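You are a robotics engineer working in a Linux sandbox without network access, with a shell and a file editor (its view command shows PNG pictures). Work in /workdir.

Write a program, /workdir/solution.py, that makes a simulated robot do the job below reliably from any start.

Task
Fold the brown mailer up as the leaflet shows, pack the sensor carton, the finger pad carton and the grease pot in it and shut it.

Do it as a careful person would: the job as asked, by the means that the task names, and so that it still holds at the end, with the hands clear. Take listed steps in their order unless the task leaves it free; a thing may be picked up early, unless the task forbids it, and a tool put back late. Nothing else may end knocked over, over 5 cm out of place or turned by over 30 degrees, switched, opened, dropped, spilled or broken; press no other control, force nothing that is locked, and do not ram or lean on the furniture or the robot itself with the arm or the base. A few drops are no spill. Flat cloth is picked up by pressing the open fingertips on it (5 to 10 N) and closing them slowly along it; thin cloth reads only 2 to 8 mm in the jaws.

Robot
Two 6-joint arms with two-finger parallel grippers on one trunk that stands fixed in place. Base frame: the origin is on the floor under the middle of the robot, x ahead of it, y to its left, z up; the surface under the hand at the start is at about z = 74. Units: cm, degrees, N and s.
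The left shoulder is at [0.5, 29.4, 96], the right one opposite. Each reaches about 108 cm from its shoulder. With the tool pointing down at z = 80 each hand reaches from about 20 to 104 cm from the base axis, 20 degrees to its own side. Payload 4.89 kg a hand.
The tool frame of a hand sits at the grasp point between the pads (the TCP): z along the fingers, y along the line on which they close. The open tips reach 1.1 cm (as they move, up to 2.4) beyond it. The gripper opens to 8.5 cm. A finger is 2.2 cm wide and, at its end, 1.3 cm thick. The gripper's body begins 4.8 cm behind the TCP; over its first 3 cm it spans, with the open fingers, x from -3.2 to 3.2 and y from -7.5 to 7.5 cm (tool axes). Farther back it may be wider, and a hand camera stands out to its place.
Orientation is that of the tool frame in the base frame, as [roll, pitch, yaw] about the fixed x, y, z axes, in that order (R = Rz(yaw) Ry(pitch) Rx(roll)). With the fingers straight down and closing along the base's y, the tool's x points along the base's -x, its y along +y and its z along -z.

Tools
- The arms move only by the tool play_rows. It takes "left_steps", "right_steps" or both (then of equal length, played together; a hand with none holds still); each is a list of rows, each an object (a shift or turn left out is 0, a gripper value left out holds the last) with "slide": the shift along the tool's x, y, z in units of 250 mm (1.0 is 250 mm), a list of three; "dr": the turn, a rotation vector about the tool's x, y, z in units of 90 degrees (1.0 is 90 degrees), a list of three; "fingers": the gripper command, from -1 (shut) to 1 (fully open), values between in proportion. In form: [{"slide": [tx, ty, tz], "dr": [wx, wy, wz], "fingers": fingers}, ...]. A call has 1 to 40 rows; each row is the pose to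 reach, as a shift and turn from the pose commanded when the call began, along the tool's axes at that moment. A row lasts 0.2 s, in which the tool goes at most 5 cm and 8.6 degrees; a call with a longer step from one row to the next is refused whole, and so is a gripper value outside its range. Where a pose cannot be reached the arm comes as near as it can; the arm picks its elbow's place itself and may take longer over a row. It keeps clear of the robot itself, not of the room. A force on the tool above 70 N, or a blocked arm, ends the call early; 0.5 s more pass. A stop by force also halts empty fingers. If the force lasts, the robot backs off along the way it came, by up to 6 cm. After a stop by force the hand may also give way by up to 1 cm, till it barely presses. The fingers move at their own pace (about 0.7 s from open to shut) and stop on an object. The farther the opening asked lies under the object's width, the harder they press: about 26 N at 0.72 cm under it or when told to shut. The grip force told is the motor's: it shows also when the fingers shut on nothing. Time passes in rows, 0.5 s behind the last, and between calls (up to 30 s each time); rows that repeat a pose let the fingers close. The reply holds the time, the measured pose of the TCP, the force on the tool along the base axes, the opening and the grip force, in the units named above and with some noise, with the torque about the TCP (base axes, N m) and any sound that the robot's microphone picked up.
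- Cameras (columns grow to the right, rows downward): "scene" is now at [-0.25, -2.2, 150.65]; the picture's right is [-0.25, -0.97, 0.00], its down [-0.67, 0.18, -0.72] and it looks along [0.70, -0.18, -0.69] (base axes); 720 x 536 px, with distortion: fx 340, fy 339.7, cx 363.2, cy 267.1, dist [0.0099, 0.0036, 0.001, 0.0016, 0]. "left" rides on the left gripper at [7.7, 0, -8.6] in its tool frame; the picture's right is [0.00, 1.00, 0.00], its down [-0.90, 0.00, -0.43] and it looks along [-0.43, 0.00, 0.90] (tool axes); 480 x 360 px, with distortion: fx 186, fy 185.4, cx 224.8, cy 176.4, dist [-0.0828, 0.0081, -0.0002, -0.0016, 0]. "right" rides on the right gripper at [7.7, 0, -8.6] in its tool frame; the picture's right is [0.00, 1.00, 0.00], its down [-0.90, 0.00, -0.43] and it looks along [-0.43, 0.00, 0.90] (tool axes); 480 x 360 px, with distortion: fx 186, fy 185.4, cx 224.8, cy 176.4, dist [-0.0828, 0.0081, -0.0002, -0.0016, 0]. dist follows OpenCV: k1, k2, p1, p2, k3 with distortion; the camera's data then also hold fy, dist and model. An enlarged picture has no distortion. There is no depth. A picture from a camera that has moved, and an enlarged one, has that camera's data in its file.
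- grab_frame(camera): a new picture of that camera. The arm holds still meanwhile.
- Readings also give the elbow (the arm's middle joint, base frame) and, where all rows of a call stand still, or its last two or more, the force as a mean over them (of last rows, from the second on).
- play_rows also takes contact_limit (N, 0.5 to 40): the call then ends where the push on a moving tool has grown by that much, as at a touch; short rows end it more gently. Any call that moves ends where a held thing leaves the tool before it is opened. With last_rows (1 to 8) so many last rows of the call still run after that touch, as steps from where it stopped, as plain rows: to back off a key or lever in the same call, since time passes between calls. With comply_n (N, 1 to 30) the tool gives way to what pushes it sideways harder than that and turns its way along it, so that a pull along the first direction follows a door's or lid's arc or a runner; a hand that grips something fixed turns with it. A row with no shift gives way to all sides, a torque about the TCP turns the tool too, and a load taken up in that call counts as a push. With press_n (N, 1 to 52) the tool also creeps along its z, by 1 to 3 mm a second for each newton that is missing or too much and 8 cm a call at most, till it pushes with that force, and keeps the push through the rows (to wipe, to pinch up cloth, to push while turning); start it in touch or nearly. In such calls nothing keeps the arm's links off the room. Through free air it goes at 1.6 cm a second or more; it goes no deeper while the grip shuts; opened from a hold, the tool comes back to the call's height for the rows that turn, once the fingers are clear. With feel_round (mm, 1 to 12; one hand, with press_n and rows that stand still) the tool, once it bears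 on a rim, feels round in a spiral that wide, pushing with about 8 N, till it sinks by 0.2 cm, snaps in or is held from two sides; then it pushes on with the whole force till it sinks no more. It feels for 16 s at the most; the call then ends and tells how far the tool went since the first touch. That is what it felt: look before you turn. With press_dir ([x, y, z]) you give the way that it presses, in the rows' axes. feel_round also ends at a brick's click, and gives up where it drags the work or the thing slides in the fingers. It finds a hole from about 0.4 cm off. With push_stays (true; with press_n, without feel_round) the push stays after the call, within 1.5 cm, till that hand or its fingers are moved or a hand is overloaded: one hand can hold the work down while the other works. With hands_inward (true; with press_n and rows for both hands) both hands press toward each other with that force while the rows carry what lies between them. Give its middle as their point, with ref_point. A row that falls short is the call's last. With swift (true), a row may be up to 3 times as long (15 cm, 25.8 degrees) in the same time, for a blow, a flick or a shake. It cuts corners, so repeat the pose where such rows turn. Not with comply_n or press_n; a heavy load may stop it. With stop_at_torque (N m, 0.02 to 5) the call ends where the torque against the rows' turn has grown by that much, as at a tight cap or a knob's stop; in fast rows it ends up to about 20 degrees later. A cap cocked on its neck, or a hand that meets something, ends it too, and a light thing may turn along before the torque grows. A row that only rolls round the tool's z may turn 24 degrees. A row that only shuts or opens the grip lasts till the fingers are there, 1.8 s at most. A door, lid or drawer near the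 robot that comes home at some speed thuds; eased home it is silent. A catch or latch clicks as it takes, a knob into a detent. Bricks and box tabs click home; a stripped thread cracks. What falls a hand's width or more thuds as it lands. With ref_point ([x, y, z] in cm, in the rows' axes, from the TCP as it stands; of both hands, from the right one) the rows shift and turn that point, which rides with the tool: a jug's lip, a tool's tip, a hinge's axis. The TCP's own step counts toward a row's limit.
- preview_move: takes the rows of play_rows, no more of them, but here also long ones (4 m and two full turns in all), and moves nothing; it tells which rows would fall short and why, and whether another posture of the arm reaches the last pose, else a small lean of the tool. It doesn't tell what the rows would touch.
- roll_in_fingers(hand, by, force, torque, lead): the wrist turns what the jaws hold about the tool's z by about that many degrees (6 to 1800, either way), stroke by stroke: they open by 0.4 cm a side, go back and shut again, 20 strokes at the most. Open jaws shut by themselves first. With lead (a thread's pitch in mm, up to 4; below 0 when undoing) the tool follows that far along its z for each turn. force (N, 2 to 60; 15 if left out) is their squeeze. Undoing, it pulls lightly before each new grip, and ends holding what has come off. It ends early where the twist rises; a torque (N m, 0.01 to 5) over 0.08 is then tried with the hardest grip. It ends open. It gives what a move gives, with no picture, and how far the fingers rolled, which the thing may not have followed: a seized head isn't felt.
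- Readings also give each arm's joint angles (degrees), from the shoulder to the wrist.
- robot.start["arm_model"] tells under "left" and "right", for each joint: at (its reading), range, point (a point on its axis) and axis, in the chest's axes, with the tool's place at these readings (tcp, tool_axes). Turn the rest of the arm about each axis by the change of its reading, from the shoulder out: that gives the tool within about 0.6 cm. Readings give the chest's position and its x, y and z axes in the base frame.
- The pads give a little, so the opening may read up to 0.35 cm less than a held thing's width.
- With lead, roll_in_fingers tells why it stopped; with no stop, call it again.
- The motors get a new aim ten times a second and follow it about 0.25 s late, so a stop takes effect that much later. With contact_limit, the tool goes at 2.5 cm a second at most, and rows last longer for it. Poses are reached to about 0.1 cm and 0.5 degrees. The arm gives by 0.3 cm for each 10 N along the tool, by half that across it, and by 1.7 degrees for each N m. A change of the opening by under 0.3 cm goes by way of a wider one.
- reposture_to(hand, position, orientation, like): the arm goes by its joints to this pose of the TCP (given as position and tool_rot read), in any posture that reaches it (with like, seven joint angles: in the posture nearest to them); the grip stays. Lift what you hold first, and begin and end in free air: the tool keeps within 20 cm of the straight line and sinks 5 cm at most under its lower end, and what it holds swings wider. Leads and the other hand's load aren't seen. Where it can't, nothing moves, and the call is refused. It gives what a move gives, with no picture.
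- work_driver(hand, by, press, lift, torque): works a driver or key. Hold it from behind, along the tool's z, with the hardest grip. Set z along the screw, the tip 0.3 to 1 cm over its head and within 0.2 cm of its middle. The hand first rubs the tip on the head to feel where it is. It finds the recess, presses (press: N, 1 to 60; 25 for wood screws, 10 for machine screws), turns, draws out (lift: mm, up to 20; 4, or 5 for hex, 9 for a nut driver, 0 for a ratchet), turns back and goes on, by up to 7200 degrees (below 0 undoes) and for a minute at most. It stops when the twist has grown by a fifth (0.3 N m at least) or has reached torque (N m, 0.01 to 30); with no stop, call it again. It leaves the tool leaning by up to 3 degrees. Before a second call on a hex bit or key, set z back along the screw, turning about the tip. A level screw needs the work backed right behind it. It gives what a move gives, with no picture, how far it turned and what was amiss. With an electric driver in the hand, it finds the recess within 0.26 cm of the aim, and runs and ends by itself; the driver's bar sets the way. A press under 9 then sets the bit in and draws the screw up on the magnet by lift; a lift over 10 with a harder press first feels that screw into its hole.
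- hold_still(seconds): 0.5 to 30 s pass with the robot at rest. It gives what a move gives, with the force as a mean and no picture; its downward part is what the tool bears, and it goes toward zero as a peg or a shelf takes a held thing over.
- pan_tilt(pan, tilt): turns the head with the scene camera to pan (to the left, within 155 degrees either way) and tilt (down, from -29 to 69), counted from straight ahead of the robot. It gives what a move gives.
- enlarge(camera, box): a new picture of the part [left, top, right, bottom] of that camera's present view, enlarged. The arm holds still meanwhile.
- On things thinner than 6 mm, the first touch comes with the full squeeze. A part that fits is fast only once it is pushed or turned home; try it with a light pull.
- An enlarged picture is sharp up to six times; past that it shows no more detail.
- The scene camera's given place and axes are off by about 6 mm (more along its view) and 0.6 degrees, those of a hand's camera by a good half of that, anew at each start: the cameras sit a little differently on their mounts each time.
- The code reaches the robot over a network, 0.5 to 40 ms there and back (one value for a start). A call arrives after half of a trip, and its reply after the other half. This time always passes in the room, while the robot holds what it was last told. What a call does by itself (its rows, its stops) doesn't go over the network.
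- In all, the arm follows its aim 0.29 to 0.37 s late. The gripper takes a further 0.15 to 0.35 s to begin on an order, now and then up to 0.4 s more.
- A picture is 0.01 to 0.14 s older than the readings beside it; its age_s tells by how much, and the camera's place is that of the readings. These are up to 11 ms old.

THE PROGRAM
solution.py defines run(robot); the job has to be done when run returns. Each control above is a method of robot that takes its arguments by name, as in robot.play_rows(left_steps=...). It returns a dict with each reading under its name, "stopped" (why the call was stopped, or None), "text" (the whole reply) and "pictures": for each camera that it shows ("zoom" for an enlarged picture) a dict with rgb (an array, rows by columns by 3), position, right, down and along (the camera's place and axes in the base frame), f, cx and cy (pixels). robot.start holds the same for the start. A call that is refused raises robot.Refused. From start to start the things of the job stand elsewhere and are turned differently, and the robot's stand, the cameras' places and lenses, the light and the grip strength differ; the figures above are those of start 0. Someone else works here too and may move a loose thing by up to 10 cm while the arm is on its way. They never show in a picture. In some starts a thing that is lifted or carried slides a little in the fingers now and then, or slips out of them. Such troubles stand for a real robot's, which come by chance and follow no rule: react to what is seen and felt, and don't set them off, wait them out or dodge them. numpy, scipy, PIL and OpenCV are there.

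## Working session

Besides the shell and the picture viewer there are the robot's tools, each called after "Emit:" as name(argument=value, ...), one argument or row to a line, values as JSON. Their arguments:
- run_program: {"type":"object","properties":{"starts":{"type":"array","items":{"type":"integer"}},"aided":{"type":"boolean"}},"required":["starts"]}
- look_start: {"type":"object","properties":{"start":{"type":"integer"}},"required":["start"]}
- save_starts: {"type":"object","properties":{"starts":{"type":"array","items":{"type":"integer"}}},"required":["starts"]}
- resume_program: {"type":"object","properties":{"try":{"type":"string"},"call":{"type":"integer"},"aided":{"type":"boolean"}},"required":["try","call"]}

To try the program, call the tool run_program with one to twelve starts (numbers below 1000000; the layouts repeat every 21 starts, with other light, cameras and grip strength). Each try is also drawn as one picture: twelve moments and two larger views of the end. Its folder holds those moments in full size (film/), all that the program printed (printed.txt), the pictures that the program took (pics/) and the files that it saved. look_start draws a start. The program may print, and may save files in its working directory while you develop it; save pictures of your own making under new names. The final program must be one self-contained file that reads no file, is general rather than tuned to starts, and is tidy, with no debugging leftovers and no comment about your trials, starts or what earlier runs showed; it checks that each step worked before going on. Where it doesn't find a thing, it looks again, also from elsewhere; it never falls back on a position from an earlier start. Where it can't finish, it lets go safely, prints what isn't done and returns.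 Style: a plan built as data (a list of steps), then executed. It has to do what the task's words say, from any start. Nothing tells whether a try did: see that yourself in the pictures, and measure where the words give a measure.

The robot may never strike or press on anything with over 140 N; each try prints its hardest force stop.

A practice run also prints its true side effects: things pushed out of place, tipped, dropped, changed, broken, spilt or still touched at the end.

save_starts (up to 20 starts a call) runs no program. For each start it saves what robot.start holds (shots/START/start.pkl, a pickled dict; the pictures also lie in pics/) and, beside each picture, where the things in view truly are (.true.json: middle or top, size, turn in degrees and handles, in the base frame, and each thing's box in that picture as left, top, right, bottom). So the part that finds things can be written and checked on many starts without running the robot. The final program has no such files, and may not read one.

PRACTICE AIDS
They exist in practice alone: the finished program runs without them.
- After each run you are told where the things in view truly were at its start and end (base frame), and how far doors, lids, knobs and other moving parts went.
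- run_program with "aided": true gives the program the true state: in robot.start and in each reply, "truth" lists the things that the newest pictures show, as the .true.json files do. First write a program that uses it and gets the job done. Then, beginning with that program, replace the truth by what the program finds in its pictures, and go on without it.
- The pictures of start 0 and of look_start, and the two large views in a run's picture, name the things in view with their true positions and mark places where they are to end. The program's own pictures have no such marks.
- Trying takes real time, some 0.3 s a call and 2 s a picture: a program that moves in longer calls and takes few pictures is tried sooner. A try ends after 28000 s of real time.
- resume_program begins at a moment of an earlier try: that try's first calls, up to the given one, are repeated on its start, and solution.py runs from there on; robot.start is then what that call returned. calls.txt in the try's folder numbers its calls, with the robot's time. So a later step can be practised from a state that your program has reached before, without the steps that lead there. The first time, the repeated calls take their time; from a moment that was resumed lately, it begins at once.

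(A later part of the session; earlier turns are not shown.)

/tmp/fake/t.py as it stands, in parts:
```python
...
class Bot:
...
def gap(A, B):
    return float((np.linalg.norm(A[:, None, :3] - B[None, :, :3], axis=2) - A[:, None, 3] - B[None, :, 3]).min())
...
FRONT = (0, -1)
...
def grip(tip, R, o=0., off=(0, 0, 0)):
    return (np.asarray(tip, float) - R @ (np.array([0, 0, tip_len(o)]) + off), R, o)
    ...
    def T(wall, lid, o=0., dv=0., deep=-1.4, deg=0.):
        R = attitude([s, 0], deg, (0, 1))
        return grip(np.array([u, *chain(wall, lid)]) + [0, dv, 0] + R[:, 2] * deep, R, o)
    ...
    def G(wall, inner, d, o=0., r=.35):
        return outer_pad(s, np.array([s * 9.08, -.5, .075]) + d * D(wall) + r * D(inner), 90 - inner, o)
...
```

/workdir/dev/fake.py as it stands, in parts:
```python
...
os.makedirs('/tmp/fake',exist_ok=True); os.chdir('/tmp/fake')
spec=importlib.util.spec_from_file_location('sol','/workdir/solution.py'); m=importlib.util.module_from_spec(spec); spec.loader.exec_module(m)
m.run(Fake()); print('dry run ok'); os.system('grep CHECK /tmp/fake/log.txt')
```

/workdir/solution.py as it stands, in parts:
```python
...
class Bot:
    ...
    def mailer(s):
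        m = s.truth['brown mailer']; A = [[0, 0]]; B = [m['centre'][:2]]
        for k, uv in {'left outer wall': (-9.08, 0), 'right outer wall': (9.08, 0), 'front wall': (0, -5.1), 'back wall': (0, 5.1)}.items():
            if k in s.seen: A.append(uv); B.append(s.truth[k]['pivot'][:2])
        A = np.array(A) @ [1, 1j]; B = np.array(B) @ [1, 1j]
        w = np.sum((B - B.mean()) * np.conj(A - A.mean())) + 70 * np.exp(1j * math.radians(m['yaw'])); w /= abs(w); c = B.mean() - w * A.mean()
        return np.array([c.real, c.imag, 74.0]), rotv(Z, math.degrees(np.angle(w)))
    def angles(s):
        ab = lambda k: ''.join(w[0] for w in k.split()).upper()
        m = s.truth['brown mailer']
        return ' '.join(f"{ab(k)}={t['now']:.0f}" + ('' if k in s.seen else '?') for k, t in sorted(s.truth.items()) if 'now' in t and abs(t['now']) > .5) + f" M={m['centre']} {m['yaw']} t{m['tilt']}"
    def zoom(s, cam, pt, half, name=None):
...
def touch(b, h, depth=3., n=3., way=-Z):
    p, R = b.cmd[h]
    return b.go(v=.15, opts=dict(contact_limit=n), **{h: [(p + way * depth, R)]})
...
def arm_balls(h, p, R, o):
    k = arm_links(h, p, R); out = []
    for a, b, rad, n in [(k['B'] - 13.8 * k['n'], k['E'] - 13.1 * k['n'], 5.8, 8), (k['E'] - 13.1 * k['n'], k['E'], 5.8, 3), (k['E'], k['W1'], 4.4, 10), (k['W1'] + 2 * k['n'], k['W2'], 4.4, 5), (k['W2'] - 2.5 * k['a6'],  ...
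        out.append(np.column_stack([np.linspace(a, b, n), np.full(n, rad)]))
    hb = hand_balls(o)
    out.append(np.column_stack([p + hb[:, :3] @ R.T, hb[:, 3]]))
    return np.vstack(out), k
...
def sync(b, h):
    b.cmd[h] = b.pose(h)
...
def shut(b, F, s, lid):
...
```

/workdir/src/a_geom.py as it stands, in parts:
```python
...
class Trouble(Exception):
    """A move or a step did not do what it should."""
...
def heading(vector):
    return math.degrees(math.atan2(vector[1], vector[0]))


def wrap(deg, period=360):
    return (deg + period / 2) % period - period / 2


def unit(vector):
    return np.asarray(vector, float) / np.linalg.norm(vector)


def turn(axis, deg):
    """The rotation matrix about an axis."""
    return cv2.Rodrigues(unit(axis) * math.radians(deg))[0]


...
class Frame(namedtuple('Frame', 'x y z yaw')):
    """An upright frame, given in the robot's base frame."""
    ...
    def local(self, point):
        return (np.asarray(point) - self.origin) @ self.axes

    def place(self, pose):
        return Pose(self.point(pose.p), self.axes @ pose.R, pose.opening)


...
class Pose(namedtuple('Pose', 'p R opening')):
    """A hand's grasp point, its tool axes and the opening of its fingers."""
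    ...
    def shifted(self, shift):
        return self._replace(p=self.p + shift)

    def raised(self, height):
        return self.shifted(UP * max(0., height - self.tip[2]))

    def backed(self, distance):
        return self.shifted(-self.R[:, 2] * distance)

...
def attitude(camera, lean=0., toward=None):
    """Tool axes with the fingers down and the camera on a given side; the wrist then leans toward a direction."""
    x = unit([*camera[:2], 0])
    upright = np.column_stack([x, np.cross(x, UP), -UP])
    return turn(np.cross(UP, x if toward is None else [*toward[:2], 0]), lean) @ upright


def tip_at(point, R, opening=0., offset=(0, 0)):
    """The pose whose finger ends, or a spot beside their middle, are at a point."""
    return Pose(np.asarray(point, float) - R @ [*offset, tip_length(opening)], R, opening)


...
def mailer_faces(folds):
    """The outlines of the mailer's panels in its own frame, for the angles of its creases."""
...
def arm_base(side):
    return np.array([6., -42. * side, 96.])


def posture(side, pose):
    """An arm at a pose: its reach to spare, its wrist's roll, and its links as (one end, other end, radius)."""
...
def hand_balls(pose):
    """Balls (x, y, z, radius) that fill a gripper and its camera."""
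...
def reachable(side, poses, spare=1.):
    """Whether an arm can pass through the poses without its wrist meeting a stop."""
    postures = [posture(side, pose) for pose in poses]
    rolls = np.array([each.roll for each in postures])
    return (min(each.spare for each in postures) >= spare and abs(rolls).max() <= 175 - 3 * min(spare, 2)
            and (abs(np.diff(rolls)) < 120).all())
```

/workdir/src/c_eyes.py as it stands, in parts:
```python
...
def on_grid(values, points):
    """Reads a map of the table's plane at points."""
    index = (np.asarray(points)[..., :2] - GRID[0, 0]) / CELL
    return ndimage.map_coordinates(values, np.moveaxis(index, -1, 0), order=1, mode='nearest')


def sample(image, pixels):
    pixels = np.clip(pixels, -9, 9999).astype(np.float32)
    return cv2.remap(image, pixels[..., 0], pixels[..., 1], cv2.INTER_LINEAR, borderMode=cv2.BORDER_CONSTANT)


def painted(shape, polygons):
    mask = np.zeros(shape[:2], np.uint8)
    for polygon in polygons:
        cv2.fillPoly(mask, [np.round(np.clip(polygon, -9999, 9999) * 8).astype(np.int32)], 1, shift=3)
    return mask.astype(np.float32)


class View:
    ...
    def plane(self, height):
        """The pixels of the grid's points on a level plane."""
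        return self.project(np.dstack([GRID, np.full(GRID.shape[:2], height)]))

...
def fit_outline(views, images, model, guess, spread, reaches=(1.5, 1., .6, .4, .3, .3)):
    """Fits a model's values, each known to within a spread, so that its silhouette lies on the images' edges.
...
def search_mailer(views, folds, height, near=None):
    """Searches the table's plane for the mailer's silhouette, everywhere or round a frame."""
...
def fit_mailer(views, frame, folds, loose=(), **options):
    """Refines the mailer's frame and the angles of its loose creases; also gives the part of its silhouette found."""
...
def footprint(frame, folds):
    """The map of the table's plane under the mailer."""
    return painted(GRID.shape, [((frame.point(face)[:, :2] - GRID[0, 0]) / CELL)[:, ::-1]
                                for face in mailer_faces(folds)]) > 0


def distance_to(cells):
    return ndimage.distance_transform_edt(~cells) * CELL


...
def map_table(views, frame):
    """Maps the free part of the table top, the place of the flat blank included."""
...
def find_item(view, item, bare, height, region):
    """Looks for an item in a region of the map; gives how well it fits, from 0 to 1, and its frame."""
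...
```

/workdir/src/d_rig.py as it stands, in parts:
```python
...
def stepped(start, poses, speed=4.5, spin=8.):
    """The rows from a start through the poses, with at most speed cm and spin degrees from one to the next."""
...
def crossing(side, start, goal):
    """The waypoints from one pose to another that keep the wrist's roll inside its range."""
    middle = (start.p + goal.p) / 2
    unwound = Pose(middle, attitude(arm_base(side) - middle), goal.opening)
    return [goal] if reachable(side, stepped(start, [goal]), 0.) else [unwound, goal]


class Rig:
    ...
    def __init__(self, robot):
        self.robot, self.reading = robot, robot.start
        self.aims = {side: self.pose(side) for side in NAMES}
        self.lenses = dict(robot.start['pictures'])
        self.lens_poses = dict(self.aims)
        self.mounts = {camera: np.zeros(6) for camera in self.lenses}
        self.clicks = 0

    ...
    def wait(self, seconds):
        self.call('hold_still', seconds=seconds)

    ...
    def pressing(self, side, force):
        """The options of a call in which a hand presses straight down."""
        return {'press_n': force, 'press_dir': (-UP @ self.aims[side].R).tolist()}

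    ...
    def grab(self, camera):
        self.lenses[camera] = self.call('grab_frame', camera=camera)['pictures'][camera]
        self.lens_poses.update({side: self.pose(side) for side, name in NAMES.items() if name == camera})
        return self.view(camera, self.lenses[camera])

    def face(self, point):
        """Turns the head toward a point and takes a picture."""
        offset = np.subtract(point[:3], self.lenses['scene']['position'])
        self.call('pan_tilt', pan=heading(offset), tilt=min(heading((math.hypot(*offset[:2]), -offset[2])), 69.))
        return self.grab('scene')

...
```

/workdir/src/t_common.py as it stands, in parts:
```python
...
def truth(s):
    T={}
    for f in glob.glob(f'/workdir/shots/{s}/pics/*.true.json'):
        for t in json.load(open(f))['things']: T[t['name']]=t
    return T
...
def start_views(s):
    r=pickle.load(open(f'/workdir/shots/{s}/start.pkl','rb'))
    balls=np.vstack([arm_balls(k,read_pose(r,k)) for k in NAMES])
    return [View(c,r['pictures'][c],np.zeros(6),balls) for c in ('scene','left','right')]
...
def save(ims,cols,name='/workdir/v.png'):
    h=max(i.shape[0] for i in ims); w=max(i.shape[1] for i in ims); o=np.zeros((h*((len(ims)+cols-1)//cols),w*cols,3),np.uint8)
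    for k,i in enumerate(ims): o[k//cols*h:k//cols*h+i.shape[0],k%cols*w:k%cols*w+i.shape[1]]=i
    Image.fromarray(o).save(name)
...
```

```bash
cd /workdir/src && cat > b_poses.py <<'EOF'

# --------------------------------------------------------------------------------- hand poses, in the mailer's frame

BACK_WALL_AT_REST = 88.


def spoke(out, deg):
    """The direction that is turned up by an angle from a level one."""
    return np.array([out[0] * cos(deg), out[1] * cos(deg), sin(deg)])


def pushing(point, normal, R):
    """Closed fingers that touch the plane through a point from the side of its normal."""
    slant, half = (unit(normal) @ R)[:2], np.array([1.1, 1.3])
    corner = -half * np.clip(slant * 4, -1, 1)
    return tip_at(point + unit(normal) * (half @ abs(slant) + corner @ slant), R, 0., corner)


def standing(u, v, R):
    """Closed fingers with their lowest corner on the card."""
    return tip_at([u, v, CARD + 1.1 * abs(R[2, 0]) + 1.3 * abs(R[2, 1])], R)


def aside(side):
    return tip_at([side * 19, -8, 14], attitude(FRONT))


def flap_holder(side, camera=1, lean=15., out=12.8):
    """Open fingertips on a side wall that still lies flat."""
    return tip_at([side * out, 0, CARD + 1.1 * sin(lean)], attitude([side * camera, 0], lean), 7.)


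def rim_holder(side):
    """Closed fingers on the front end of a finished side wall."""
    return tip_at([side * 8.7, -3.6, 5.45], attitude([side, 0], 14), 0., (-1.1, 0))


def ridge(u, wall, lid):
    """A point of the tuck flap's crease, for the angles of back wall and lid to the table."""
    return np.array([u, 5.1, CARD / 2]) + 5.18 * spoke((0, 1), wall) + 9.97 * spoke((0, 1), lid)


def over_ridge(side, u, wall, lid, deep, lean=0., opening=0.):
    """Fingers astride the tuck flap's crease, their ends deep beyond it (or short of it, below 0)."""
    R = attitude([side, 0], lean, (0, 1))
    return tip_at(ridge(side * u, wall, lid) + R[:, 2] * deep, R, opening)


def on_tuck(side, lid, tuck, opening=0., short=1.4):
    return over_ridge(side, 3., BACK_WALL_AT_REST, lid, -short, 90. - lid - tuck, opening)


def on_lid(side, opening=0.):
    return tip_at(ridge(side * 3., BACK_WALL_AT_REST, 90) - UP, attitude([side, 0], 20), opening)


def behind_ear(side, end, angle):
    """The finger behind an ear of the front (end -1) or back (end 1) wall, for the ear's angle."""
    along = np.array([side * cos(angle), -end * sin(angle), 0])
    normal = np.array([side * sin(angle), end * cos(angle), 0])
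    if end < 0:
        swing = np.interp(angle, [-10, 20, 120], [-20, 10, 85])
        camera = [-side * cos(swing), -sin(swing)]
        R = attitude(camera, np.interp(angle, [60, 130], [18, 8]), normal)
    else:
        swing = np.interp(angle, [20, 120], [10, 85])
        camera = [side * cos(swing), -sin(swing)]
        R = attitude(camera, np.interp(angle, [0, 60, 120], [42, 30, 14]), np.add(camera, [side * .6, 0]))
    hinge = np.array([side * 8.85, end * 5.1, np.interp(angle, [130, 155], [2.3, 1.1])])
    return pushing(hinge + along * np.interp(angle, [40, 90], [3.3, 2.6]) + normal * CARD / 2, normal, R)


def ear_sweep(side, end):
    """The finger's way round an ear's edge and on, till the ear is bent well past square."""
    sweep = [behind_ear(side, end, angle) for angle in [*range(10, 161, 10), 165]]
    if end < 0:
        return [behind_ear(side, end, angle) for angle in range(-60, 10, 10)] + sweep
    return [sweep[0].shifted([side * du, dv, 0]) for du, dv in ((3.5, 5.7), (-1.1, 5.3), (-.2, 2.5))] + sweep


def outer_pad(side, point, lean, opening):
    """Fingers that lean outward, with the lower edge of the outer pad at a point."""
    return tip_at(point + spoke((-side, 0), lean) * opening / 2, attitude(FRONT, lean, [side, 0]), opening)


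def astride_wall(side, height, lean, opening, out=0.):
    """Open fingers over a side wall, the outer one against it."""
    return outer_pad(side, np.array([side * (9.37 + out), 1., height]), lean, opening)


def behind_wing(side, angle):
    along, normal = np.array([side * cos(angle), -sin(angle), 0]), np.array([side * sin(angle), cos(angle), 0])
    hinge = ridge(side * 8.27, BACK_WALL_AT_REST, 90) * (1, 1, 0) + UP * 11.6
    return pushing(hinge + along * 3.4 + normal * CARD / 2, normal, attitude(FRONT, 60, [side, 0]))


def behind_lid(side, lid, down, lean, opening):
    """Open fingers, the far one with its end on the outside of the lid, some way down from the tuck flap."""
    point = (ridge(side, BACK_WALL_AT_REST, lid) - down * spoke((0, 1), max(lid, 90 + lean))
             + CARD / 2 * spoke((0, 1), lid - 90))
    return tip_at(point - spoke((0, 1), lean) * opening / 2, attitude([side, 0], lean, FRONT), opening)


def across_corner(side, lid, tuck, down_lid, down_tuck):
    """One finger's end on the outside of the lid and the other's on the outside of the tuck flap."""
    corner = ridge(side, BACK_WALL_AT_REST, lid)
    far = corner - down_lid * spoke((0, 1), lid) + CARD / 2 * spoke((0, 1), lid - 90)
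    near = corner + down_tuck * spoke((0, 1), lid + tuck) + CARD / 2 * spoke((0, 1), lid + tuck - 90)
    R = attitude([side, 0], heading((far - near)[1:]), FRONT)
    return tip_at((far + near) / 2, R, float(np.linalg.norm(far - near)))

EOF
cat > e_plans.py <<'EOF'

# ---------------------------------------------------------------------------------------------------------- planning

def shortfall(values, wanted):
    return np.maximum(wanted - np.asarray(values), 0)


def depth_in(cells):
    """How deep each cell lies inside the marked ones; below 0 outside."""
    return distance_to(~cells) - distance_to(cells)


class Table:
    """The free part of the table top, what stands on it, and where the items were last seen."""

    def __init__(self, top, items):
        self.items = items
        self.bare = top
        for frame in items.values():
            top = top | (np.linalg.norm(GRID - frame[:2], axis=2) < 6.5) & (self.hull(self.bare) > 0)
        self.room = depth_in(top)
        self.inside = self.hull(top)
        self.clearance = depth_in(top | (self.inside < 3))

    @staticmethod
    def hull(cells):
        return depth_in(painted(cells.shape, [cv2.convexHull(cv2.findNonZero(cells.astype(np.uint8)))[:, 0]]) > 0)

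    def headroom(self, balls, height):
        """The least gap between balls and what stands on the table, taken to rise steeply from its foot."""
        above = np.maximum(balls[:, 2] - balls[:, 3] - height - 5, 0)
        return (on_grid(self.clearance, balls) - balls[:, 3] + above * .5).min()


def near_side(frame):
    return 1 if frame.y < 15 else -1


def choose_work_frame(table, frame):
    """The place where the blank lies on free table, facing the robot, and both hands reach all round it."""
    near = near_side(frame)
    stretches = [(side, pose) for side in NAMES for pose in (
        ear_sweep(side, 1)[0], ear_sweep(side, 1)[1], ear_sweep(side, -1)[0], astride_wall(side, 11, 45, 4.5, 9),
        outer_pad(side, np.array([side * 20.6, -2.5, 9]), 5, 5.), behind_wing(side, 0), on_lid(side))]
    stretches += [(near, pushing(np.array([near, 26, 12.]), (0, 1, 0), attitude(FRONT)))]
    elbow_room = np.array([(u, 28.5, 0) for u in (-3, 0, 3)] + [(u, v, 0) for u in (-24, 24) for v in (-4, 2)])
    choices = []
    for x, y, slant in itertools.product(np.arange(46, 72, 1.), np.arange(10, 35, 1.), (10, 15, 20, 25)):
        trial = Frame(x, -near * y, frame.z, -90 - near * slant)
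        cost = (3 * shortfall(on_grid(table.room, trial.point(BLANK)).min(), 2.5)
                + 2 * shortfall(on_grid(table.clearance, trial.point(elbow_room)).min(), 3.)
                + .15 * abs(slant - 15) + .3 * shortfall(26, y) + .02 * math.dist(trial[:2], frame[:2]))
        choices.append((cost, trial))
    best = (np.inf, None)
    for cost, trial in sorted(choices):
        if cost > best[0]:
            break
        spare = min(posture(side, trial.place(pose)).spare for side, pose in stretches)
        best = min(best, (cost + shortfall(spare, 5.) + 5 * shortfall(spare, 2.), trial))
    return best[1]


def slide_path(start, pivot, spin, goal):
    """The blank's frames as its middle is slid to a pivot, it is turned there, and it is slid on to a goal."""
    middle = np.array([0, 4.5, 0])
    first, last = start.point(middle)[:2], goal.point(middle)[:2]
    stages = np.array([[*first, 0], [*pivot, 0], [*pivot, spin], [*last, spin]])
    rows = np.vstack([np.linspace(a, b, 2 + int(np.linalg.norm((b - a) / (3, 3, 10))))[1:]
                      for a, b in zip(stages, stages[1:])])
    return [Frame(*Frame(x, y, start.z, start.yaw + turned).point(-middle), start.yaw + turned) for x, y, turned in rows]


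def choose_slide(table, start, goal):
    """The best way to slide the blank to a goal: its frames, the hand, and that hand's pose on the blank."""
    spin = wrap(goal.yaw - start.yaw)
    spins = [spin] if abs(spin) < 130 else [spin, spin - math.copysign(360, spin)]
    centre = (start.point([0, 4.5, 0]) + goal.point([0, 4.5, 0]))[:2] / 2
    choices = []
    for dx, dy, spin in itertools.product(np.arange(-16, 17, 2.), np.arange(-16, 17, 2.), spins):
        path = slide_path(start, centre + (dx, dy), spin, goal)
        points = np.array([frame.point(BLANK[::3]) for frame in path])
        cost = (shortfall(on_grid(table.clearance, points), 2.).max(1).sum()
                + .4 * shortfall(on_grid(table.room, points), .5).max(1).sum() + .1 * len(path))
        choices.append((cost, path))
    for _, path in sorted(choices):
        grips = []
        for side, end, camera in itertools.product(NAMES, NAMES, (1, -1)):
            pose = flap_holder(end, camera, 0., 11.7)._replace(opening=8.2)
            poses = [start.place(pose.raised(14))] + [frame.place(pose) for frame in path]
            if reachable(side, poses, 1.5):
                grips.append((min(posture(side, each).spare for each in poses[::3]), side, pose))
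        if grips:
            return path, *max(grips, key=lambda grip: grip[0])[1:]
    raise Trouble('no hand can slide the blank to where it can be folded')


def choose_grasp(item, frame, table, obstacles, upright=False):
    """The hand and pose that take an item with the least lean, clear of the table and of obstacles (balls)."""
    if item.round:
        grips = [(0, frame.yaw + turned, item.width) for turned in range(0, 360, 20)]
    else:
        grips = [(abs(off) + 12 * (turned % 180 > 0), frame.yaw + turned + off, (item.width, item.length)[turned % 180 > 0])
                 for turned in range(0, 360, 90) for off in (0, -10, 10, -20, 20) if not upright or turned % 180 == off == 0]
    choices = []
    for (cost, closing, width), side, lean in itertools.product(grips, NAMES, (0,) if upright else range(0, 61, 10)):
        camera, home = np.array([-sin(closing), cos(closing), 0]), arm_base(side) - frame.origin
        R = attitude(camera, lean, camera * math.copysign(1, camera @ home))
        pose = tip_at(frame.origin + UP * (.35 + 1.1 * sin(lean)), R, width)._replace(opening=min(width + 2.6, 8.5))
        cost += lean * .7 + np.linalg.norm(home) * .1 + 3 * (1 - camera @ unit(home))
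        choices.append((cost, side, pose))
    for _, side, pose in sorted(choices, key=lambda choice: choice[0]):
        balls = hand_balls(pose)
        body = balls[balls[:, 3] > 1.5]
        if (reachable(side, [pose.backed(9), pose, pose.shifted(UP * 4)], .7)
                and (body[:, 2] - body[:, 3]).min() > frame.z + .3 and table.headroom(balls, frame.z) > 0):
            for opening in (pose.opening, pose.opening - 1.4):
                trial = pose._replace(opening=opening)
                if all(gap(hand_balls(trial.backed(back)), obstacles) > 0 for back in (0, 3, 6)):
                    return side, trial
    return None


def choose_parking(item, table, side, taken):
    """A free spot near an item that a hand reaches upright, away from the taken cells and the other items."""
    room = np.minimum(np.minimum(table.room, table.inside - 1), distance_to(taken))
    for other, frame in table.items.items():
        if other != item:
            room = np.minimum(room, np.linalg.norm(GRID - frame[:2], axis=2) - 4)
    reach = np.linalg.norm(GRID - arm_base(side)[:2], axis=2)
    cost = (10 * shortfall(room, 6.5) + 10 * shortfall(87, reach) + 10 * shortfall(reach, 34)
            + .3 * np.linalg.norm(GRID - table.items[item][:2], axis=2))
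    return GRID[np.unravel_index(cost.argmin(), cost.shape)]

EOF
cat > t4.py <<'EOF'
ims=[]
for s in STARTS[:21]:
    V=start_views(s); T=truth(s); m=T['brown mailer']; F=Frame(*m['centre'][:2],74.,m['yaw']); t0=time.time()
    items={it:Frame(*T[it.name]['centre'][:2],74.,T[it.name]['yaw']) for it in ITEMS}
    tb=Table(map_table(V,F),items); G=choose_work_frame(tb,F); t1=time.time(); path,side,pose=choose_slide(tb,F,G); t2=time.time()
    v=V[0]; im=sample(v.lens['rgb'],v.plane(74.)).copy(); edge=lambda m:m&~ndimage.binary_erosion(m)
    im[edge(tb.clearance>0)]=(255,0,0); im[edge(tb.inside>0)]=(255,0,255); im[edge(footprint(G,{}))]=(0,255,0)
    sw=np.any([footprint(f,{}) for f in path],0); im[edge(sw)]=(0,255,255)
    out=f'{s:2d} G {G.x:.0f} {G.y:.0f} {G.yaw:.0f} room {on_grid(tb.room,G.point(BLANK)).min():.1f} n{len(path)} h{side} clr {min(on_grid(tb.clearance,f.point(BLANK)).min() for f in path):.1f} over {min(on_grid(tb.room,f.point(BLANK)).min() for f in path):.1f}'
    for it in ITEMS:
        ob=np.array([[*f[:2],74.5,2.9] for o,f in items.items() if o!=it])
        g=choose_grasp(it,items[it],tb,ob)
        if not g: out+=' | NONE'; continue
        k=posture(*g); out+=f" | {g[0]} l{math.degrees(math.acos(-g[1].R[2,2])):.0f} m{wrap(heading(g[1].R[:,1])-items[it].yaw,90):.0f} sp{k.spare:.0f} r{k.roll:.0f}"
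        p=choose_parking(it,tb,g[0],sw|(distance_to(footprint(G,{}))<4)); cv2.circle(im,tuple(((p-GRID[0,0])/CELL)[::-1].astype(int).tolist()),4,{'b':(0,0,255),'y':(255,255,0),'r':(255,0,0)}[it.colour[0]],1)
    y0=190 if F.y>20 else 60; ims.append(im[::-1,y0:y0+240][:,::-1]); print(out)
print(t1-t0,t2-t1); save(ims,7)
EOF
cd ..; ./ot t4.py
```

```text
 0 G 57 -31 -105 room 1.5 n23 h1 clr 1.9 over -0.8 | -1 l20 m0 sp4 r3 | 1 l30 m0 sp3 r29 | 1 l0 m-30 sp43 r21
 1 G 67 -26 -100 room -2.1 n10 h1 clr 1.8 over -2.1 | 1 l30 m0 sp3 r31 | 1 l30 m0 sp2 r-1 | 1 l0 m10 sp40 r22
 2 G 53 26 -75 room 4.1 n16 h-1 clr 2.4 over 1.6 | -1 l0 m-0 sp40 r43 | -1 l20 m-10 sp34 r-53 | -1 l0 m10 sp43 r-25
 3 G 65 -18 -105 room 2.1 n20 h1 clr 1.3 over -1.4 | -1 l0 m0 sp6 r-78 | -1 l10 m0 sp3 r-23 | 1 l0 m20 sp47 r23
 4 G 63 -21 -105 room 2.1 n17 h1 clr 2.3 over -0.5 | -1 l0 m0 sp3 r8 | -1 l40 m0 sp1 r-34 | 1 l0 m30 sp29 r17
 5 G 61 -12 -105 room 0.7 n9 h1 clr 0.7 over 0.5 | -1 l0 m0 sp11 r-95 | -1 l10 m0 sp3 r-7 | 1 l0 m-20 sp41 r23
 6 G 65 -15 -105 room 1.1 n13 h1 clr 1.1 over -3.4 | -1 l10 m0 sp4 r8 | -1 l30 m0 sp1 r9 | 1 l0 m30 sp45 r19
 7 G 58 -25 -105 room 2.5 n21 h1 clr 1.8 over -3.8 | -1 l0 m0 sp7 r58 | -1 l40 m0 sp2 r5 | 1 l0 m-10 sp50 r10
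 8 G 63 -12 -105 room 1.4 n6 h1 clr 1.8 over 1.4 | 1 l20 m0 sp4 r59 | -1 l10 m0 sp4 r-3 | 1 l0 m-20 sp47 r24
 9 G 64 -19 -105 room 2.1 n17 h1 clr 1.8 over -1.9 | -1 l0 m0 sp8 r50 | -1 l20 m0 sp2 r64 | 1 l0 m40 sp40 r10
10 G 59 -23 -105 room 1.8 n6 h1 clr 2.0 over 0.6 | 1 l20 m0 sp3 r-8 | -1 l0 m0 sp8 r80 | 1 l0 m30 sp29 r19
11 G 46 24 -80 room -1.2 n31 h-1 clr -1.6 over -2.0 | -1 l0 m0 sp32 r38 | -1 l0 m0 sp42 r40 | -1 l0 m-10 sp36 r-8
12 G 61 26 -75 room 2.6 n8 h-1 clr 5.7 over 1.3 | -1 l0 m0 sp35 r2 | -1 l0 m0 sp12 r3 | -1 l0 m20 sp20 r-2
13 G 62 -21 -105 room 2.5 n23 h1 clr 1.3 over -0.6 | -1 l0 m0 sp7 r17 | -1 l10 m-0 sp2 r-26 | 1 l0 m30 sp44 r11
14 G 48 33 -70 room 2.5 n8 h-1 clr 2.5 over 1.3 | -1 l0 m0 sp31 r-51 | -1 l0 m0 sp46 r-105 | -1 l0 m-30 sp34 r-20
15 G 61 -22 -105 room 2.5 n28 h1 clr 1.2 over -4.0 | -1 l20 m0 sp3 r34 | NONE | 1 l0 m30 sp36 r14
16 G 65 -15 -105 room 0.7 n29 h-1 clr 1.4 over -1.4 | -1 l30 m-0 sp1 r-24 | -1 l0 m0 sp5 r-24 | 1 l0 m0 sp36 r23
17 G 48 28 -75 room 2.9 n20 h-1 clr 2.2 over -0.2 | -1 l0 m0 sp36 r-74 | -1 l0 m0 sp30 r7 | -1 l0 m30 sp55 r-21
18 G 67 -21 -105 room 1.4 n22 h1 clr 1.9 over -3.8 | -1 l0 m0 sp2 r62 | -1 l30 m0 sp2 r-17 | 1 l0 m-20 sp29 r11
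19 G 63 -20 -105 room 2.6 n16 h1 clr 1.5 over 1.1 | 1 l0 m0 sp3 r49 | NONE | 1 l0 m-10 sp47 r23
20 G 58 -22 -105 room 0.7 n12 h1 clr 1.8 over 0.7 | -1 l10 m0 sp5 r40 | 1 l10 m0 sp1 r83 | 1 l0 m10 sp36 r8
0.9022073745727539 0.6258499622344971
```

View /workdir/v.png

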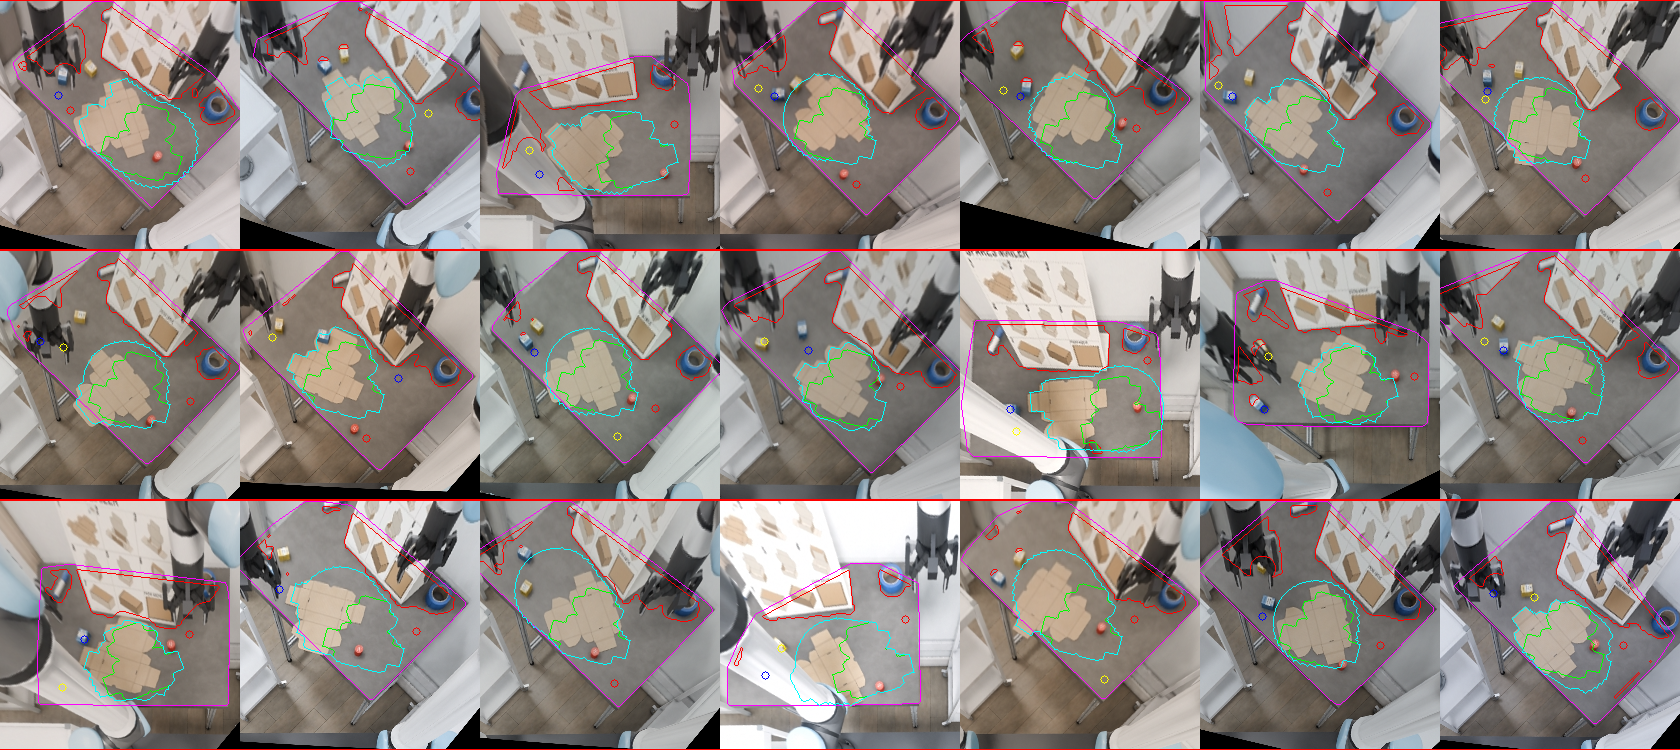

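```bash
cd /workdir/src && python3 - <<'EOF'
s=open('e_plans.py').read()
s=s.replace("""        self.room = depth_in(top)
        self.inside = self.hull(top)
""","""        top = ndimage.binary_closing(top, np.ones((5, 5)))
        self.room = depth_in(top)
        self.inside = self.hull(top)
""")
s=s.replace("""        cost = (3 * shortfall(on_grid(table.room, trial.point(BLANK)).min(), 2.5)
                + 2 * shortfall(on_grid(table.clearance, trial.point(elbow_room)).min(), 3.)
""","""        cost = (.7 * shortfall(on_grid(table.room, trial.point(BLANK)).min(), 2.)
                + 3 * shortfall(on_grid(table.room, trial.point(footing)).min(), 2.)
                + 2 * shortfall(on_grid(table.clearance, trial.point(np.vstack([BLANK, elbow_room]))).min(), 3.)
""")
s=s.replace("""    elbow_room = np""","""    footing = np.array([(u, v, 0) for u, v in ((-14, -5), (14, -5), (-20, -2.5), (20, -2.5), (2.6 * near, -11))])
    elbow_room = np""")
s=s.replace("""    for _, side, pose in sorted(choices, key=lambda choice: choice[0]):
        balls = hand_balls(pose)
        body = balls[balls[:, 3] > 1.5]
        if (reachable(side, [pose.backed(9), pose, pose.shifted(UP * 4)], .7)
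                and (body[:, 2] - body[:, 3]).min() > frame.z + .3 and table.headroom(balls, frame.z) > 0):
            for opening in (pose.opening, pose.opening - 1.4):
                trial = pose._replace(opening=opening)
                if all(gap(hand_balls(trial.backed(back)), obstacles) > 0 for back in (0, 3, 6)):
                    return side, trial
    return None
""","""    best = (np.inf, None)
    for cost, side, wide in sorted(choices, key=lambda choice: choice[0]):
        if cost < best[0] and reachable(side, [wide.backed(10), wide, wide.shifted(UP * 4)], 1.):
            for pose in (wide, wide._replace(opening=wide.opening - 1.4)):
                balls = hand_balls(pose)
                body = balls[balls[:, 3] > 1.5]
                total = cost + 20 * shortfall(table.headroom(balls, frame.z), .5) + 8 * (pose is not wide)
                if (total < best[0] and (body[:, 2] - body[:, 3]).min() > frame.z + .3
                        and all(gap(hand_balls(pose.backed(back)), obstacles) > 0 for back in (0, 3, 6))):
                    best = (total, (side, pose))
    return best[1]
""")
open('e_plans.py','w').write(s)
EOF
cat > f_job.py <<'EOF'

# ----------------------------------------------------------------------------------------------------------- the job

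TRIES = 3
GOOD_FIT = .68
WHOLE_MAILER = np.array([(u, v, z) for u in (-23, 23) for v, z in ((-13, 0), (24, 0), (12, 18))], float)


def cube(centre, half):
    return np.asarray(centre[:3]) + np.array(list(itertools.product((-half, half), (-half, half), (0, 3))))


def home(side, height):
    """A pose out of the way, from which the hand's camera looks over the table."""
    return tip_at([48, -50 * side, height + 28], attitude((-1, 0), 15))


class Job:
    """What is known of the mailer and the items, and the steps that change it."""

    def __init__(self, robot):
        self.rig = Rig(robot)
        self.frame = self.goal = self.table = None
        self.near, self.folds, self.packed = 1, {}, []

    # Moves in the mailer's frame

    def move(self, side, poses, speed=4.5, spin=8., hold=0):
        stopped = self.rig.move(side, [self.frame.place(pose) for pose in poses], speed, spin, hold)
        if stopped:
            raise Trouble(stopped)

    def travel(self, goals, height):
        self.rig.travel({side: self.frame.place(pose) for side, pose in goals.items()}, self.frame.z + height)

    def force(self, side):
        return self.rig.force(side) @ self.frame.axes

    def hold_down(self, side, pose, height, force=42., preload=(0, 0, 0)):
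        self.travel({side: pose.shifted(UP * 1.3)}, height)
        self.rig.hold_down(side, force, self.frame.axes @ preload)
        show(self, 'held')  #D

    def let_go(self):
        for side in NAMES:
            if self.rig.force(side)[2] > 8:
                self.rig.let_go(side)

    def stand_back(self, height=9.):
        self.let_go()
        self.travel({side: aside(side) for side in NAMES}, height)

    def go_home(self, *sides):
        self.rig.travel({side: home(side, TABLE_HEIGHT) for side in sides}, TABLE_HEIGHT + 22)

    # Looking

    def survey(self):
        """Finds the flat blank, the free part of the table and the items."""
        rig = self.rig
        views = [rig.view(camera, picture) for camera, picture in rig.lenses.items()]
        self.go_home(*NAMES)
        views += [rig.grab(name) for name in NAMES.values()]
        for bearing in (0, 40, -40, None):
            frame = search_mailer(views, {}, TABLE_HEIGHT)
            fits = [fit_mailer([view], frame, {}) for view in views]
            if max(fit[2] for fit in fits) > .8:
                break
            if bearing is None:
                raise Trouble('the flat mailer is nowhere to be seen')
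            views.append(rig.face([70 * cos(bearing), 70 * sin(bearing), TABLE_HEIGHT]))
        self.frame = max(fits, key=lambda fit: fit[2])[0]
        self.near = near_side(self.frame)
        rig.face([64, (self.frame.y - 22 * self.near) / 2, self.frame.z])
        views.append(rig.zoom('scene', cube(self.frame, 36)))
        top = map_table(views, self.frame)
        bare, region = top & ~footprint(self.frame, {}), distance_to(top) < 6
        sightings = {item: max((find_item(view, item, bare, self.frame.z, region) for view in views),
                               key=lambda sighting: sighting[0]) for item in ITEMS}
        self.table = Table(top, {item: frame for item, (fit, frame) in sightings.items() if fit > GOOD_FIT})
        self.goal = choose_work_frame(self.table, self.frame)
        note('survey', self.goal, {i.name[0]: round(s[0], 2) for i, s in sightings.items()})  #D
        show(self, 'survey')  #D

    def find_mailer(self, loose=(), camera='scene'):
        """Measures where the mailer is, and the angles of some creases; searches round about if it has been moved."""
        view = self.rig.zoom(camera, self.frame.point(WHOLE_MAILER))
        frame, folds, support = fit_mailer([view], self.frame, self.folds, loose)
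        if support < .6:
            wide = self.rig.zoom('scene', cube(self.frame, 36))
            start = search_mailer([wide], self.folds, self.frame.z, self.frame)
            frame, folds, support = max(fit_mailer([wide], start, self.folds, loose), (frame, folds, support),
                                        key=lambda fit: fit[2])
        if support < .4:
            raise Trouble('the mailer does not look as it should')
        self.frame, self.folds = frame, folds
        show(self, f'found {support:.2f} ' + ' '.join(f'{n}:{folds[n]:.0f}' for n in loose))  #D

    def expect(self, angles, tolerance=15.):
        """Checks by sight that creases stand at their angles."""
        self.folds.update(angles)
        self.find_mailer(list(angles))
        for name, angle in angles.items():
            if abs(self.folds[name] - angle) > tolerance:
                note('EXPECT', name, angle, self.folds[name])  #D

    def calibrate(self):
        """Works out how the cameras really sit, from several views of the flat blank."""
        near, views = self.near, []
        self.travel({-near: aside(-near).shifted([-near * 12, 0, 6])}, 20)
        for u, v, z, camera in ((2, 6, 22, (near, 0)), (12, 2, 14, FRONT), (4, 6, 22, (-near, -.2))):
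            self.travel({near: tip_at([near * u, v, z], attitude(camera))}, 14)
            self.rig.wait(.5)
            views.append(self.rig.grab(NAMES[near]))
        self.stand_back()
        views += [self.rig.grab(NAMES[-near]), self.rig.zoom('scene', self.frame.point(WHOLE_MAILER))]
        cameras, faces = list(self.rig.mounts), mailer_faces({})

        def model(values):
            trial = Frame(*values[:2], self.frame.z, values[2])
            return [trial.point(face) for face in faces], dict(zip(cameras, values[3:].reshape(-1, 6)))

        spread = np.concatenate([[2, 2, 5], *(np.full(6, .8 if camera == 'scene' else .4) for camera in cameras)])
        values, support = fit_outline(views, [view.tone for view in views], model,
                                      [self.frame.x, self.frame.y, self.frame.yaw, *np.zeros(18)], spread,
                                      (2., 1.5, 1., .6, .4, .3, .2, .2))
        if support < .7:
            raise Trouble('the views of the blank do not agree')
        self.frame, self.rig.mounts = Frame(*values[:2], self.frame.z, values[2]), model(values)[1]
        show(self, f'calibrated {support:.2f} {np.round(values[3:], 2)}')  #D

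    def sight(self, item, camera, centre, radius):
        """Looks for an item round a place, and notes where it is if it is seen."""
        view = self.rig.zoom(camera, cube(centre, radius + 4))
        bare = self.table.bare & (self.table.room > 2) & (distance_to(footprint(self.frame, self.folds)) > 2)
        region = (np.linalg.norm(GRID - centre[:2], axis=2) < radius) & (self.table.inside > -3)
        fit, frame = find_item(view, item, bare, self.frame.z, region)
        sighted(self, item, camera, fit, frame)  #D
        if fit > GOOD_FIT:
            self.table.items[item] = frame
        return fit > GOOD_FIT

    def look_for(self, item):
        """Finds an item with the head's camera, or else with a hand's, from one place after another."""
        last = self.table.items.get(item)
        if last and self.sight(item, 'scene', last, 13) or self.sight(item, 'scene', self.frame, 50):
            return
        spots = [self.frame.point([u, v, 0]) for u in (0, -30, 30, -52, 52) for v in (0, 22)]
        for spot in ([last.origin] if last else []) + [spot for spot in spots if on_grid(self.table.inside, [spot]) > -6]:
            side = min(NAMES, key=lambda each: np.linalg.norm(spot - arm_base(each)))
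            inward = unit((arm_base(side) - spot) * (1, 1, 0))
            pose = tip_at(spot + inward * 14 + UP * 26, attitude(inward, 20))
            if reachable(side, [pose]) and self.table.headroom(hand_balls(pose), self.frame.z) > 0:
                self.go_home(-side)
                self.rig.travel({side: pose}, self.frame.z + 26)
                if self.sight(item, NAMES[side], spot, 24):
                    return
        raise Trouble(f'the {item.name} is nowhere to be seen')

    # Handling the items

    def obstacles(self, item=None):
        """Balls that stand for the mailer and for the items but one."""
        card = self.frame.point(np.vstack(mailer_faces(self.folds)))
        balls = [[*point, .1] for point in card[card[:, 2] > self.frame.z + 1]] + [[0, 0, 0, 0]]
        for other, frame in self.table.items.items():
            if other != item:
                balls += [[*frame.point([u * (other.width / 2 - 1.1), v * (other.length / 2 - 1.1), 1.1]), 1.2]
                          for u in (-1, 1) for v in (-1, 0, 1)]
        return np.array(balls)

    def pick(self, item, upright=False):
        """Takes an item in the fingers; gives the hand, or None if it cannot be taken upright as asked."""
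        rig, side = self.rig, None
        for _ in range(2 * TRIES):
            if side is None or not self.sight(item, NAMES[side], self.table.items[item], 12):
                self.look_for(item)
                side = None
            grasp = choose_grasp(item, self.table.items[item], self.table, self.obstacles(item), upright)
            if grasp is None:
                return None
            arrived = side == grasp[0] and np.linalg.norm(rig.aims[side].p - grasp[1].backed(10).p) < 3
            side, pose = grasp
            if not arrived:
                self.go_home(-side)
                rig.travel({side: pose.backed(10)._replace(opening=8.5)}, self.frame.z + 19)
                continue
            rig.move(side, [pose.backed(10), pose.backed(3.2)], 3., hold=1)
            if not rig.move(side, [pose], .5, contact_limit=6.):
                rig.move(side, [pose._replace(opening=0.)], hold=6)
                show(self, f'gripped {rig.pose(side).opening:.2f}')  #D
                if rig.pose(side).opening > item.width - .6:
                    return side
            rig.move(side, [rig.aims[side]._replace(opening=pose.opening)], hold=4)
            rig.move(side, [pose.backed(10)._replace(opening=pose.opening)], 3., hold=2)
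        raise Trouble(f'the {item.name} could not be gripped')

    def carry(self, side, item, poses):
        """Carries the held item through poses and sets it down at the last; gives whether it stayed in the fingers."""
        rig = self.rig
        poses = [pose._replace(opening=0.) for pose in poses]
        held = not rig.move(side, [*poses[:-1], poses[-1].shifted(UP * 2.8)], 3.5, hold=1)
        held = held and rig.pose(side).opening > item.width - .6
        if held:
            rig.move(side, [poses[-1]], .4, hold=1, contact_limit=4.)
            show(self, f'set down {rig.pose(side).opening:.2f} {rig.aims[side].p[2] - poses[-1].p[2]:.2f}')  #D
        else:
            note('SLIP', item.name)  #D
        opening = max(rig.pose(side).opening, item.width) + .8
        rig.move(side, [rig.aims[side]._replace(opening=opening)], hold=5)
        rig.move(side, [rig.aims[side].raised(self.frame.z + 11)], 3., hold=1)
        return held

    def park(self, item, taken):
        """Sets an item down away from the taken cells, where it can be picked up with an upright hand."""
        side = self.pick(item)
        if side is None:
            raise Trouble(f'the {item.name} is out of reach')
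        start, frame = self.rig.aims[side], self.table.items[item]
        shift = np.append(choose_parking(item, self.table, side, taken) - frame[:2], 0)
        for spin in (0, 30, -30, 60, -60, 90, -90):
            R = turn(UP, spin)
            end = Pose(frame.origin + shift + R @ (start.p - frame.origin), R @ start.R, 0.)
            way = self.clear_way(side, start, end, 4.)
            if way:
                self.table.items[item] = Frame(*frame.origin + shift, frame.yaw + spin)
                self.carry(side, item, way)
                return
        self.carry(side, item, [start])
        raise Trouble(f'there is no way to move the {item.name}')

    def clear_way(self, side, start, end, lift, detours=()):
        """The lowest way for a hand with an item that keeps clear of the mailer, or None."""
        card = self.obstacles()
        card = card[card[:, 3] < 1]
        for height, via in [(lift, [])] + [(lift, [pose]) for pose in detours] + [(19., [])]:
            corners = [pose.shifted(UP * height) for pose in (start, *via, end)]
            way = corners[:1] + [pose for a, b in zip(corners, corners[1:]) for pose in crossing(side, a, b)]
            rows = stepped(way[0], way[1:], 3.)
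            if reachable(side, rows + [end], .3) and all(
                    gap(np.vstack([hand_balls(row), [*row.tip + UP * 2.6, 3.4]]), card) > 0 for row in rows):
                return way + [end]
        return None

    def arrange(self):
        """Clears the items out of the way and slides the blank to where it will be folded."""
        rig = self.rig
        for _ in range(4 * TRIES):
            there = math.dist(self.frame[:2], self.goal[:2]) < 1.2 and abs(wrap(self.frame.yaw - self.goal.yaw)) < 3
            path, side, pose = ([self.frame], None, None) if there else choose_slide(self.table, self.frame, self.goal)
            taken = distance_to(footprint(self.goal, {})) < 4.5
            taken |= np.any([footprint(frame, {}) for frame in path], 0)
            in_the_way = [item for item, frame in self.table.items.items() if on_grid(distance_to(taken), [frame]) < 4]
            if in_the_way:
                self.park(in_the_way[0], taken)
            elif there:
                return
            else:
                self.go_home(-side)
                self.travel({side: pose.raised(14)}, 20)
                planned = self.frame
                self.find_mailer(camera=NAMES[side])
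                if math.dist(planned[:2], self.frame[:2]) < 2.5 and abs(wrap(planned.yaw - self.frame.yaw)) < 5:
                    self.move(side, [pose.shifted(UP * 1.2)], 3., hold=1)
                    rig.touch(side)
                    note('table', round(rig.pose(side).tip[2] - CARD + rig.force(side)[2] / 30, 2))  #D
                    options = rig.pressing(side, 30.)
                    rig.move(side, [rig.aims[side]], hold=3, **options)
                    depth = rig.aims[side].p[2] - self.frame.place(pose).p[2]
                    way = [frame.place(pose).shifted(UP * depth) for frame in path]
                    rig.move(side, way, 1.5, 6., hold=1, **options)
                    rig.let_go(side)
                    self.frame = self.goal
                    show(self, 'slid')  #D
                    self.move(side, [pose.raised(20)], hold=2)
                    self.find_mailer(camera=NAMES[side])
        raise Trouble('the blank does not stay where it can be folded')

    # Folding

    def lift_flap(self, side, hinge, out, length, finger, drift=(0, 0)):
        """Creases a flat flap by friction on its edge, gets under it and lifts it to 50 degrees.

        finger gives the hand's pose for a point of contact. The result gives the pose for any angle of the flap.
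        """
        hinge, level = np.array([*hinge, 0.]), spoke(out, 0)

        def beyond(distance, height):
            return finger(hinge + level * (length + distance) + UP * height)

        def under(angle):
            centre = pivot + np.array([*drift, 0]) * np.clip((angle - 70) / 50, 0, 1)
            point = centre + spoke(out, angle) * (length - (angle > 90))
            sink = np.interp(angle, [45, 90], [.7, 1]) if angle <= 90 else np.interp(angle, [90, 180], [0, .15])
            return finger(np.append(point[:2], max(.1, point[2] - sink)))

        for bite in (.35, .47, .6):
            self.move(side, [beyond(.8, .5)], 1.5, hold=2)
            self.rig.sync(side)
            self.move(side, [beyond(.5, -.03)], .3)
            for distance in np.arange(-.25, -1.3, -.2):
                self.move(side, [beyond(distance, -.03)], .3, hold=2)
                if self.force(side) @ level > 3:
                    break
            edge = distance + self.force(side) @ level / 30
            pivot = hinge + level * edge
            arc = [finger(pivot + spoke(out, angle) * (length - bite) - UP * .03)
                   for angle in (0, 0, 1.5, 3.5, 6, 9, 13, 18, 24, 30, 36, 42)]
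            self.move(side, arc, hold=2)
            show(self, f'42 {edge:.2f}')  #D
            self.move(side, [arc[-1].shifted(level * 1.2 - UP * .8), beyond(edge + .7, 1.), beyond(edge + .5, .1)], 1., hold=1)
            self.move(side, [under(angle) for angle in (0, 8, 13, 18, 24, 30, 36, 43, 50)], hold=3)
            show(self, '50')  #D
            if self.force(side) @ level > 1.:
                return under
        raise Trouble('a flap did not lift')

    def raise_back_wall(self):
        """Lifts the lid by its tuck flap, then folds the back wall far over, since its crease springs back."""
        side = self.near

        def finger(point):
            return pushing(point, (0, 1, 0), attitude(FRONT))

        def tuck(wall, lid, opening=0.):
            return over_ridge(side, 1., wall, lid, -1.4, 0., opening)

        def lid(wall, angle, opening=0.):
            return over_ridge(side, 1., wall, angle, 1.5, 90. - angle, opening)

        self.travel({side: finger(np.array([side, 26., 2.]))}, 12)
        self.hold_down(-side, standing(-side * 4.5, -3, attitude(FRONT, 35, [-side * .7, -1])), 9, preload=(0, -4, 0))
        under = self.lift_flap(side, (side, 20.25), (0, 1), 4.85, finger)
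        self.move(side, [under(angle) for angle in [*range(58, 135, 8), 135]], .8, hold=3)
        astride = tuck(0, 0, 5.).shifted([0, .5, 0])
        self.move(side, [under(110), under(85), under(60), under(60).raised(7), astride.raised(7)], 1.8, hold=1)
        self.rig.sync(side)
        self.move(side, [astride], 1.8, hold=1)
        self.move(side, [tuck(0, 0, 3.).shifted([0, .3, 0]), tuck(0, 0)], hold=4)
        show(self, 'pinched')  #D
        self.move(side, [tuck(angle, angle + min(14, angle)) for angle in range(0, 81, 8)], 1.8, hold=1)
        self.move(side, [tuck(80, 94, .9)], hold=2)
        self.move(side, [lid(90, 90, .9)], .8, hold=1)
        self.move(side, [lid(90, 90)], hold=3)
        show(self, 'on lid')  #D
        self.move(side, [lid(*angles) for angles in ((95, 85), (105, 80), (120, 78), (135, 80), (148, 84), (157, 87),
                                                     (165, 89))], .8, hold=2)
        self.rig.wait(8)
        show(self, 'over')  #D
        self.move(side, [lid(*angles) for angles in ((150, 85), (130, 77), (112, 70), (98, 64))], 1.2)
        self.move(side, [lid(98, 64, 4.)], hold=3)
        self.move(side, [lid(98, 64, 4.).backed(8)], 1.5)
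        self.let_go()
        self.travel({side: aside(side)}, 22)
        self.stand_back()
        self.expect({'back wall': 88, 'lid': -38, 'tuck flap': 20})

    def raise_front_wall(self):
        side = self.near

        def finger(point):
            return pushing(point, (0, -1, 0), attitude(FRONT))

        self.travel({side: finger(np.array([side * 2.6, -11.2, 2.])).shifted([side * 5, 0, 0])}, 9)
        self.hold_down(-side, standing(-side * 3.5, 2.7, attitude(FRONT, 33, [-side, -.15])), 9, preload=(0, 4, 0))
        under = self.lift_flap(side, (side * 2.6, -5.1), FRONT, 5.2, finger, (side * 4, 0))
        self.move(side, [under(angle) for angle in [*range(58, 157, 8), 157]], .8, hold=3)
        self.rig.wait(7)
        show(self, 'over')  #D
        self.move(side, [under(angle) for angle in (150, 130, 110, 90, 70)] + [under(70).raised(8)], 1.5)
        self.stand_back()
        self.expect({'front wall': 88})

    def fold_ears(self, end):
        """Bends both ears at one end far inward, so that they spring back to square."""
        side = end * self.near
        self.hold_down(-side, flap_holder(-side), 8)
        for wall in (1, -1):
            sweep, back = ear_sweep(side, wall), behind_ear(side, wall, 125)
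            self.travel({side: sweep[0]}, 8)
            self.move(side, sweep[1:], 1.2, hold=2)
            self.rig.wait(4)
            show(self, 'ear over')  #D
            self.move(side, [behind_ear(side, wall, 145), back, back.raised(7.5)], 1.2, hold=2)
        self.stand_back()
        self.expect({f'{NAMES[side]} front ear': 90, f'{NAMES[side]} back ear': 90})

    def roll_side_wall(self, end):
        """Raises a side wall, rolls its inner half over the ears and presses it down till its tab clicks home."""
        side, rig = end * self.near, self.rig
        out, upright = (side, 0), attitude(FRONT)

        def finger(point):
            return outer_pad(side, point, 5, 5.)

        def pinch(outer, inner, along=5.6, opening=0., up=.35):
            point = np.array([side * 9.08, -.5, CARD / 2]) + along * spoke(out, outer) + up * spoke(out, inner)
            return outer_pad(side, point, 90 - inner, opening)

        self.hold_down(-side, standing(-side * 4.7, -1.3, attitude(FRONT, 15)), 8, preload=(side * 4, 0, 0))
        self.travel({side: finger(np.array([side * 20.6, -2.5, 2.]))}, 9)
        self.lift_flap(side, (side * 14.52, -2.5), out, 5.33, finger)
        self.move(side, [pinch(0, 58, 5.7, 5, 3.6), pinch(0, 66, 5.7, 4, 2.8)], .8, hold=1)
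        self.move(side, [pinch(0, 66, 5.6, 3, 1.8)] + [pinch(0, 66, 5.5, opening, 1.2) for opening in (2, 1, 0)], .8, hold=4)
        show(self, 'pinched')  #D
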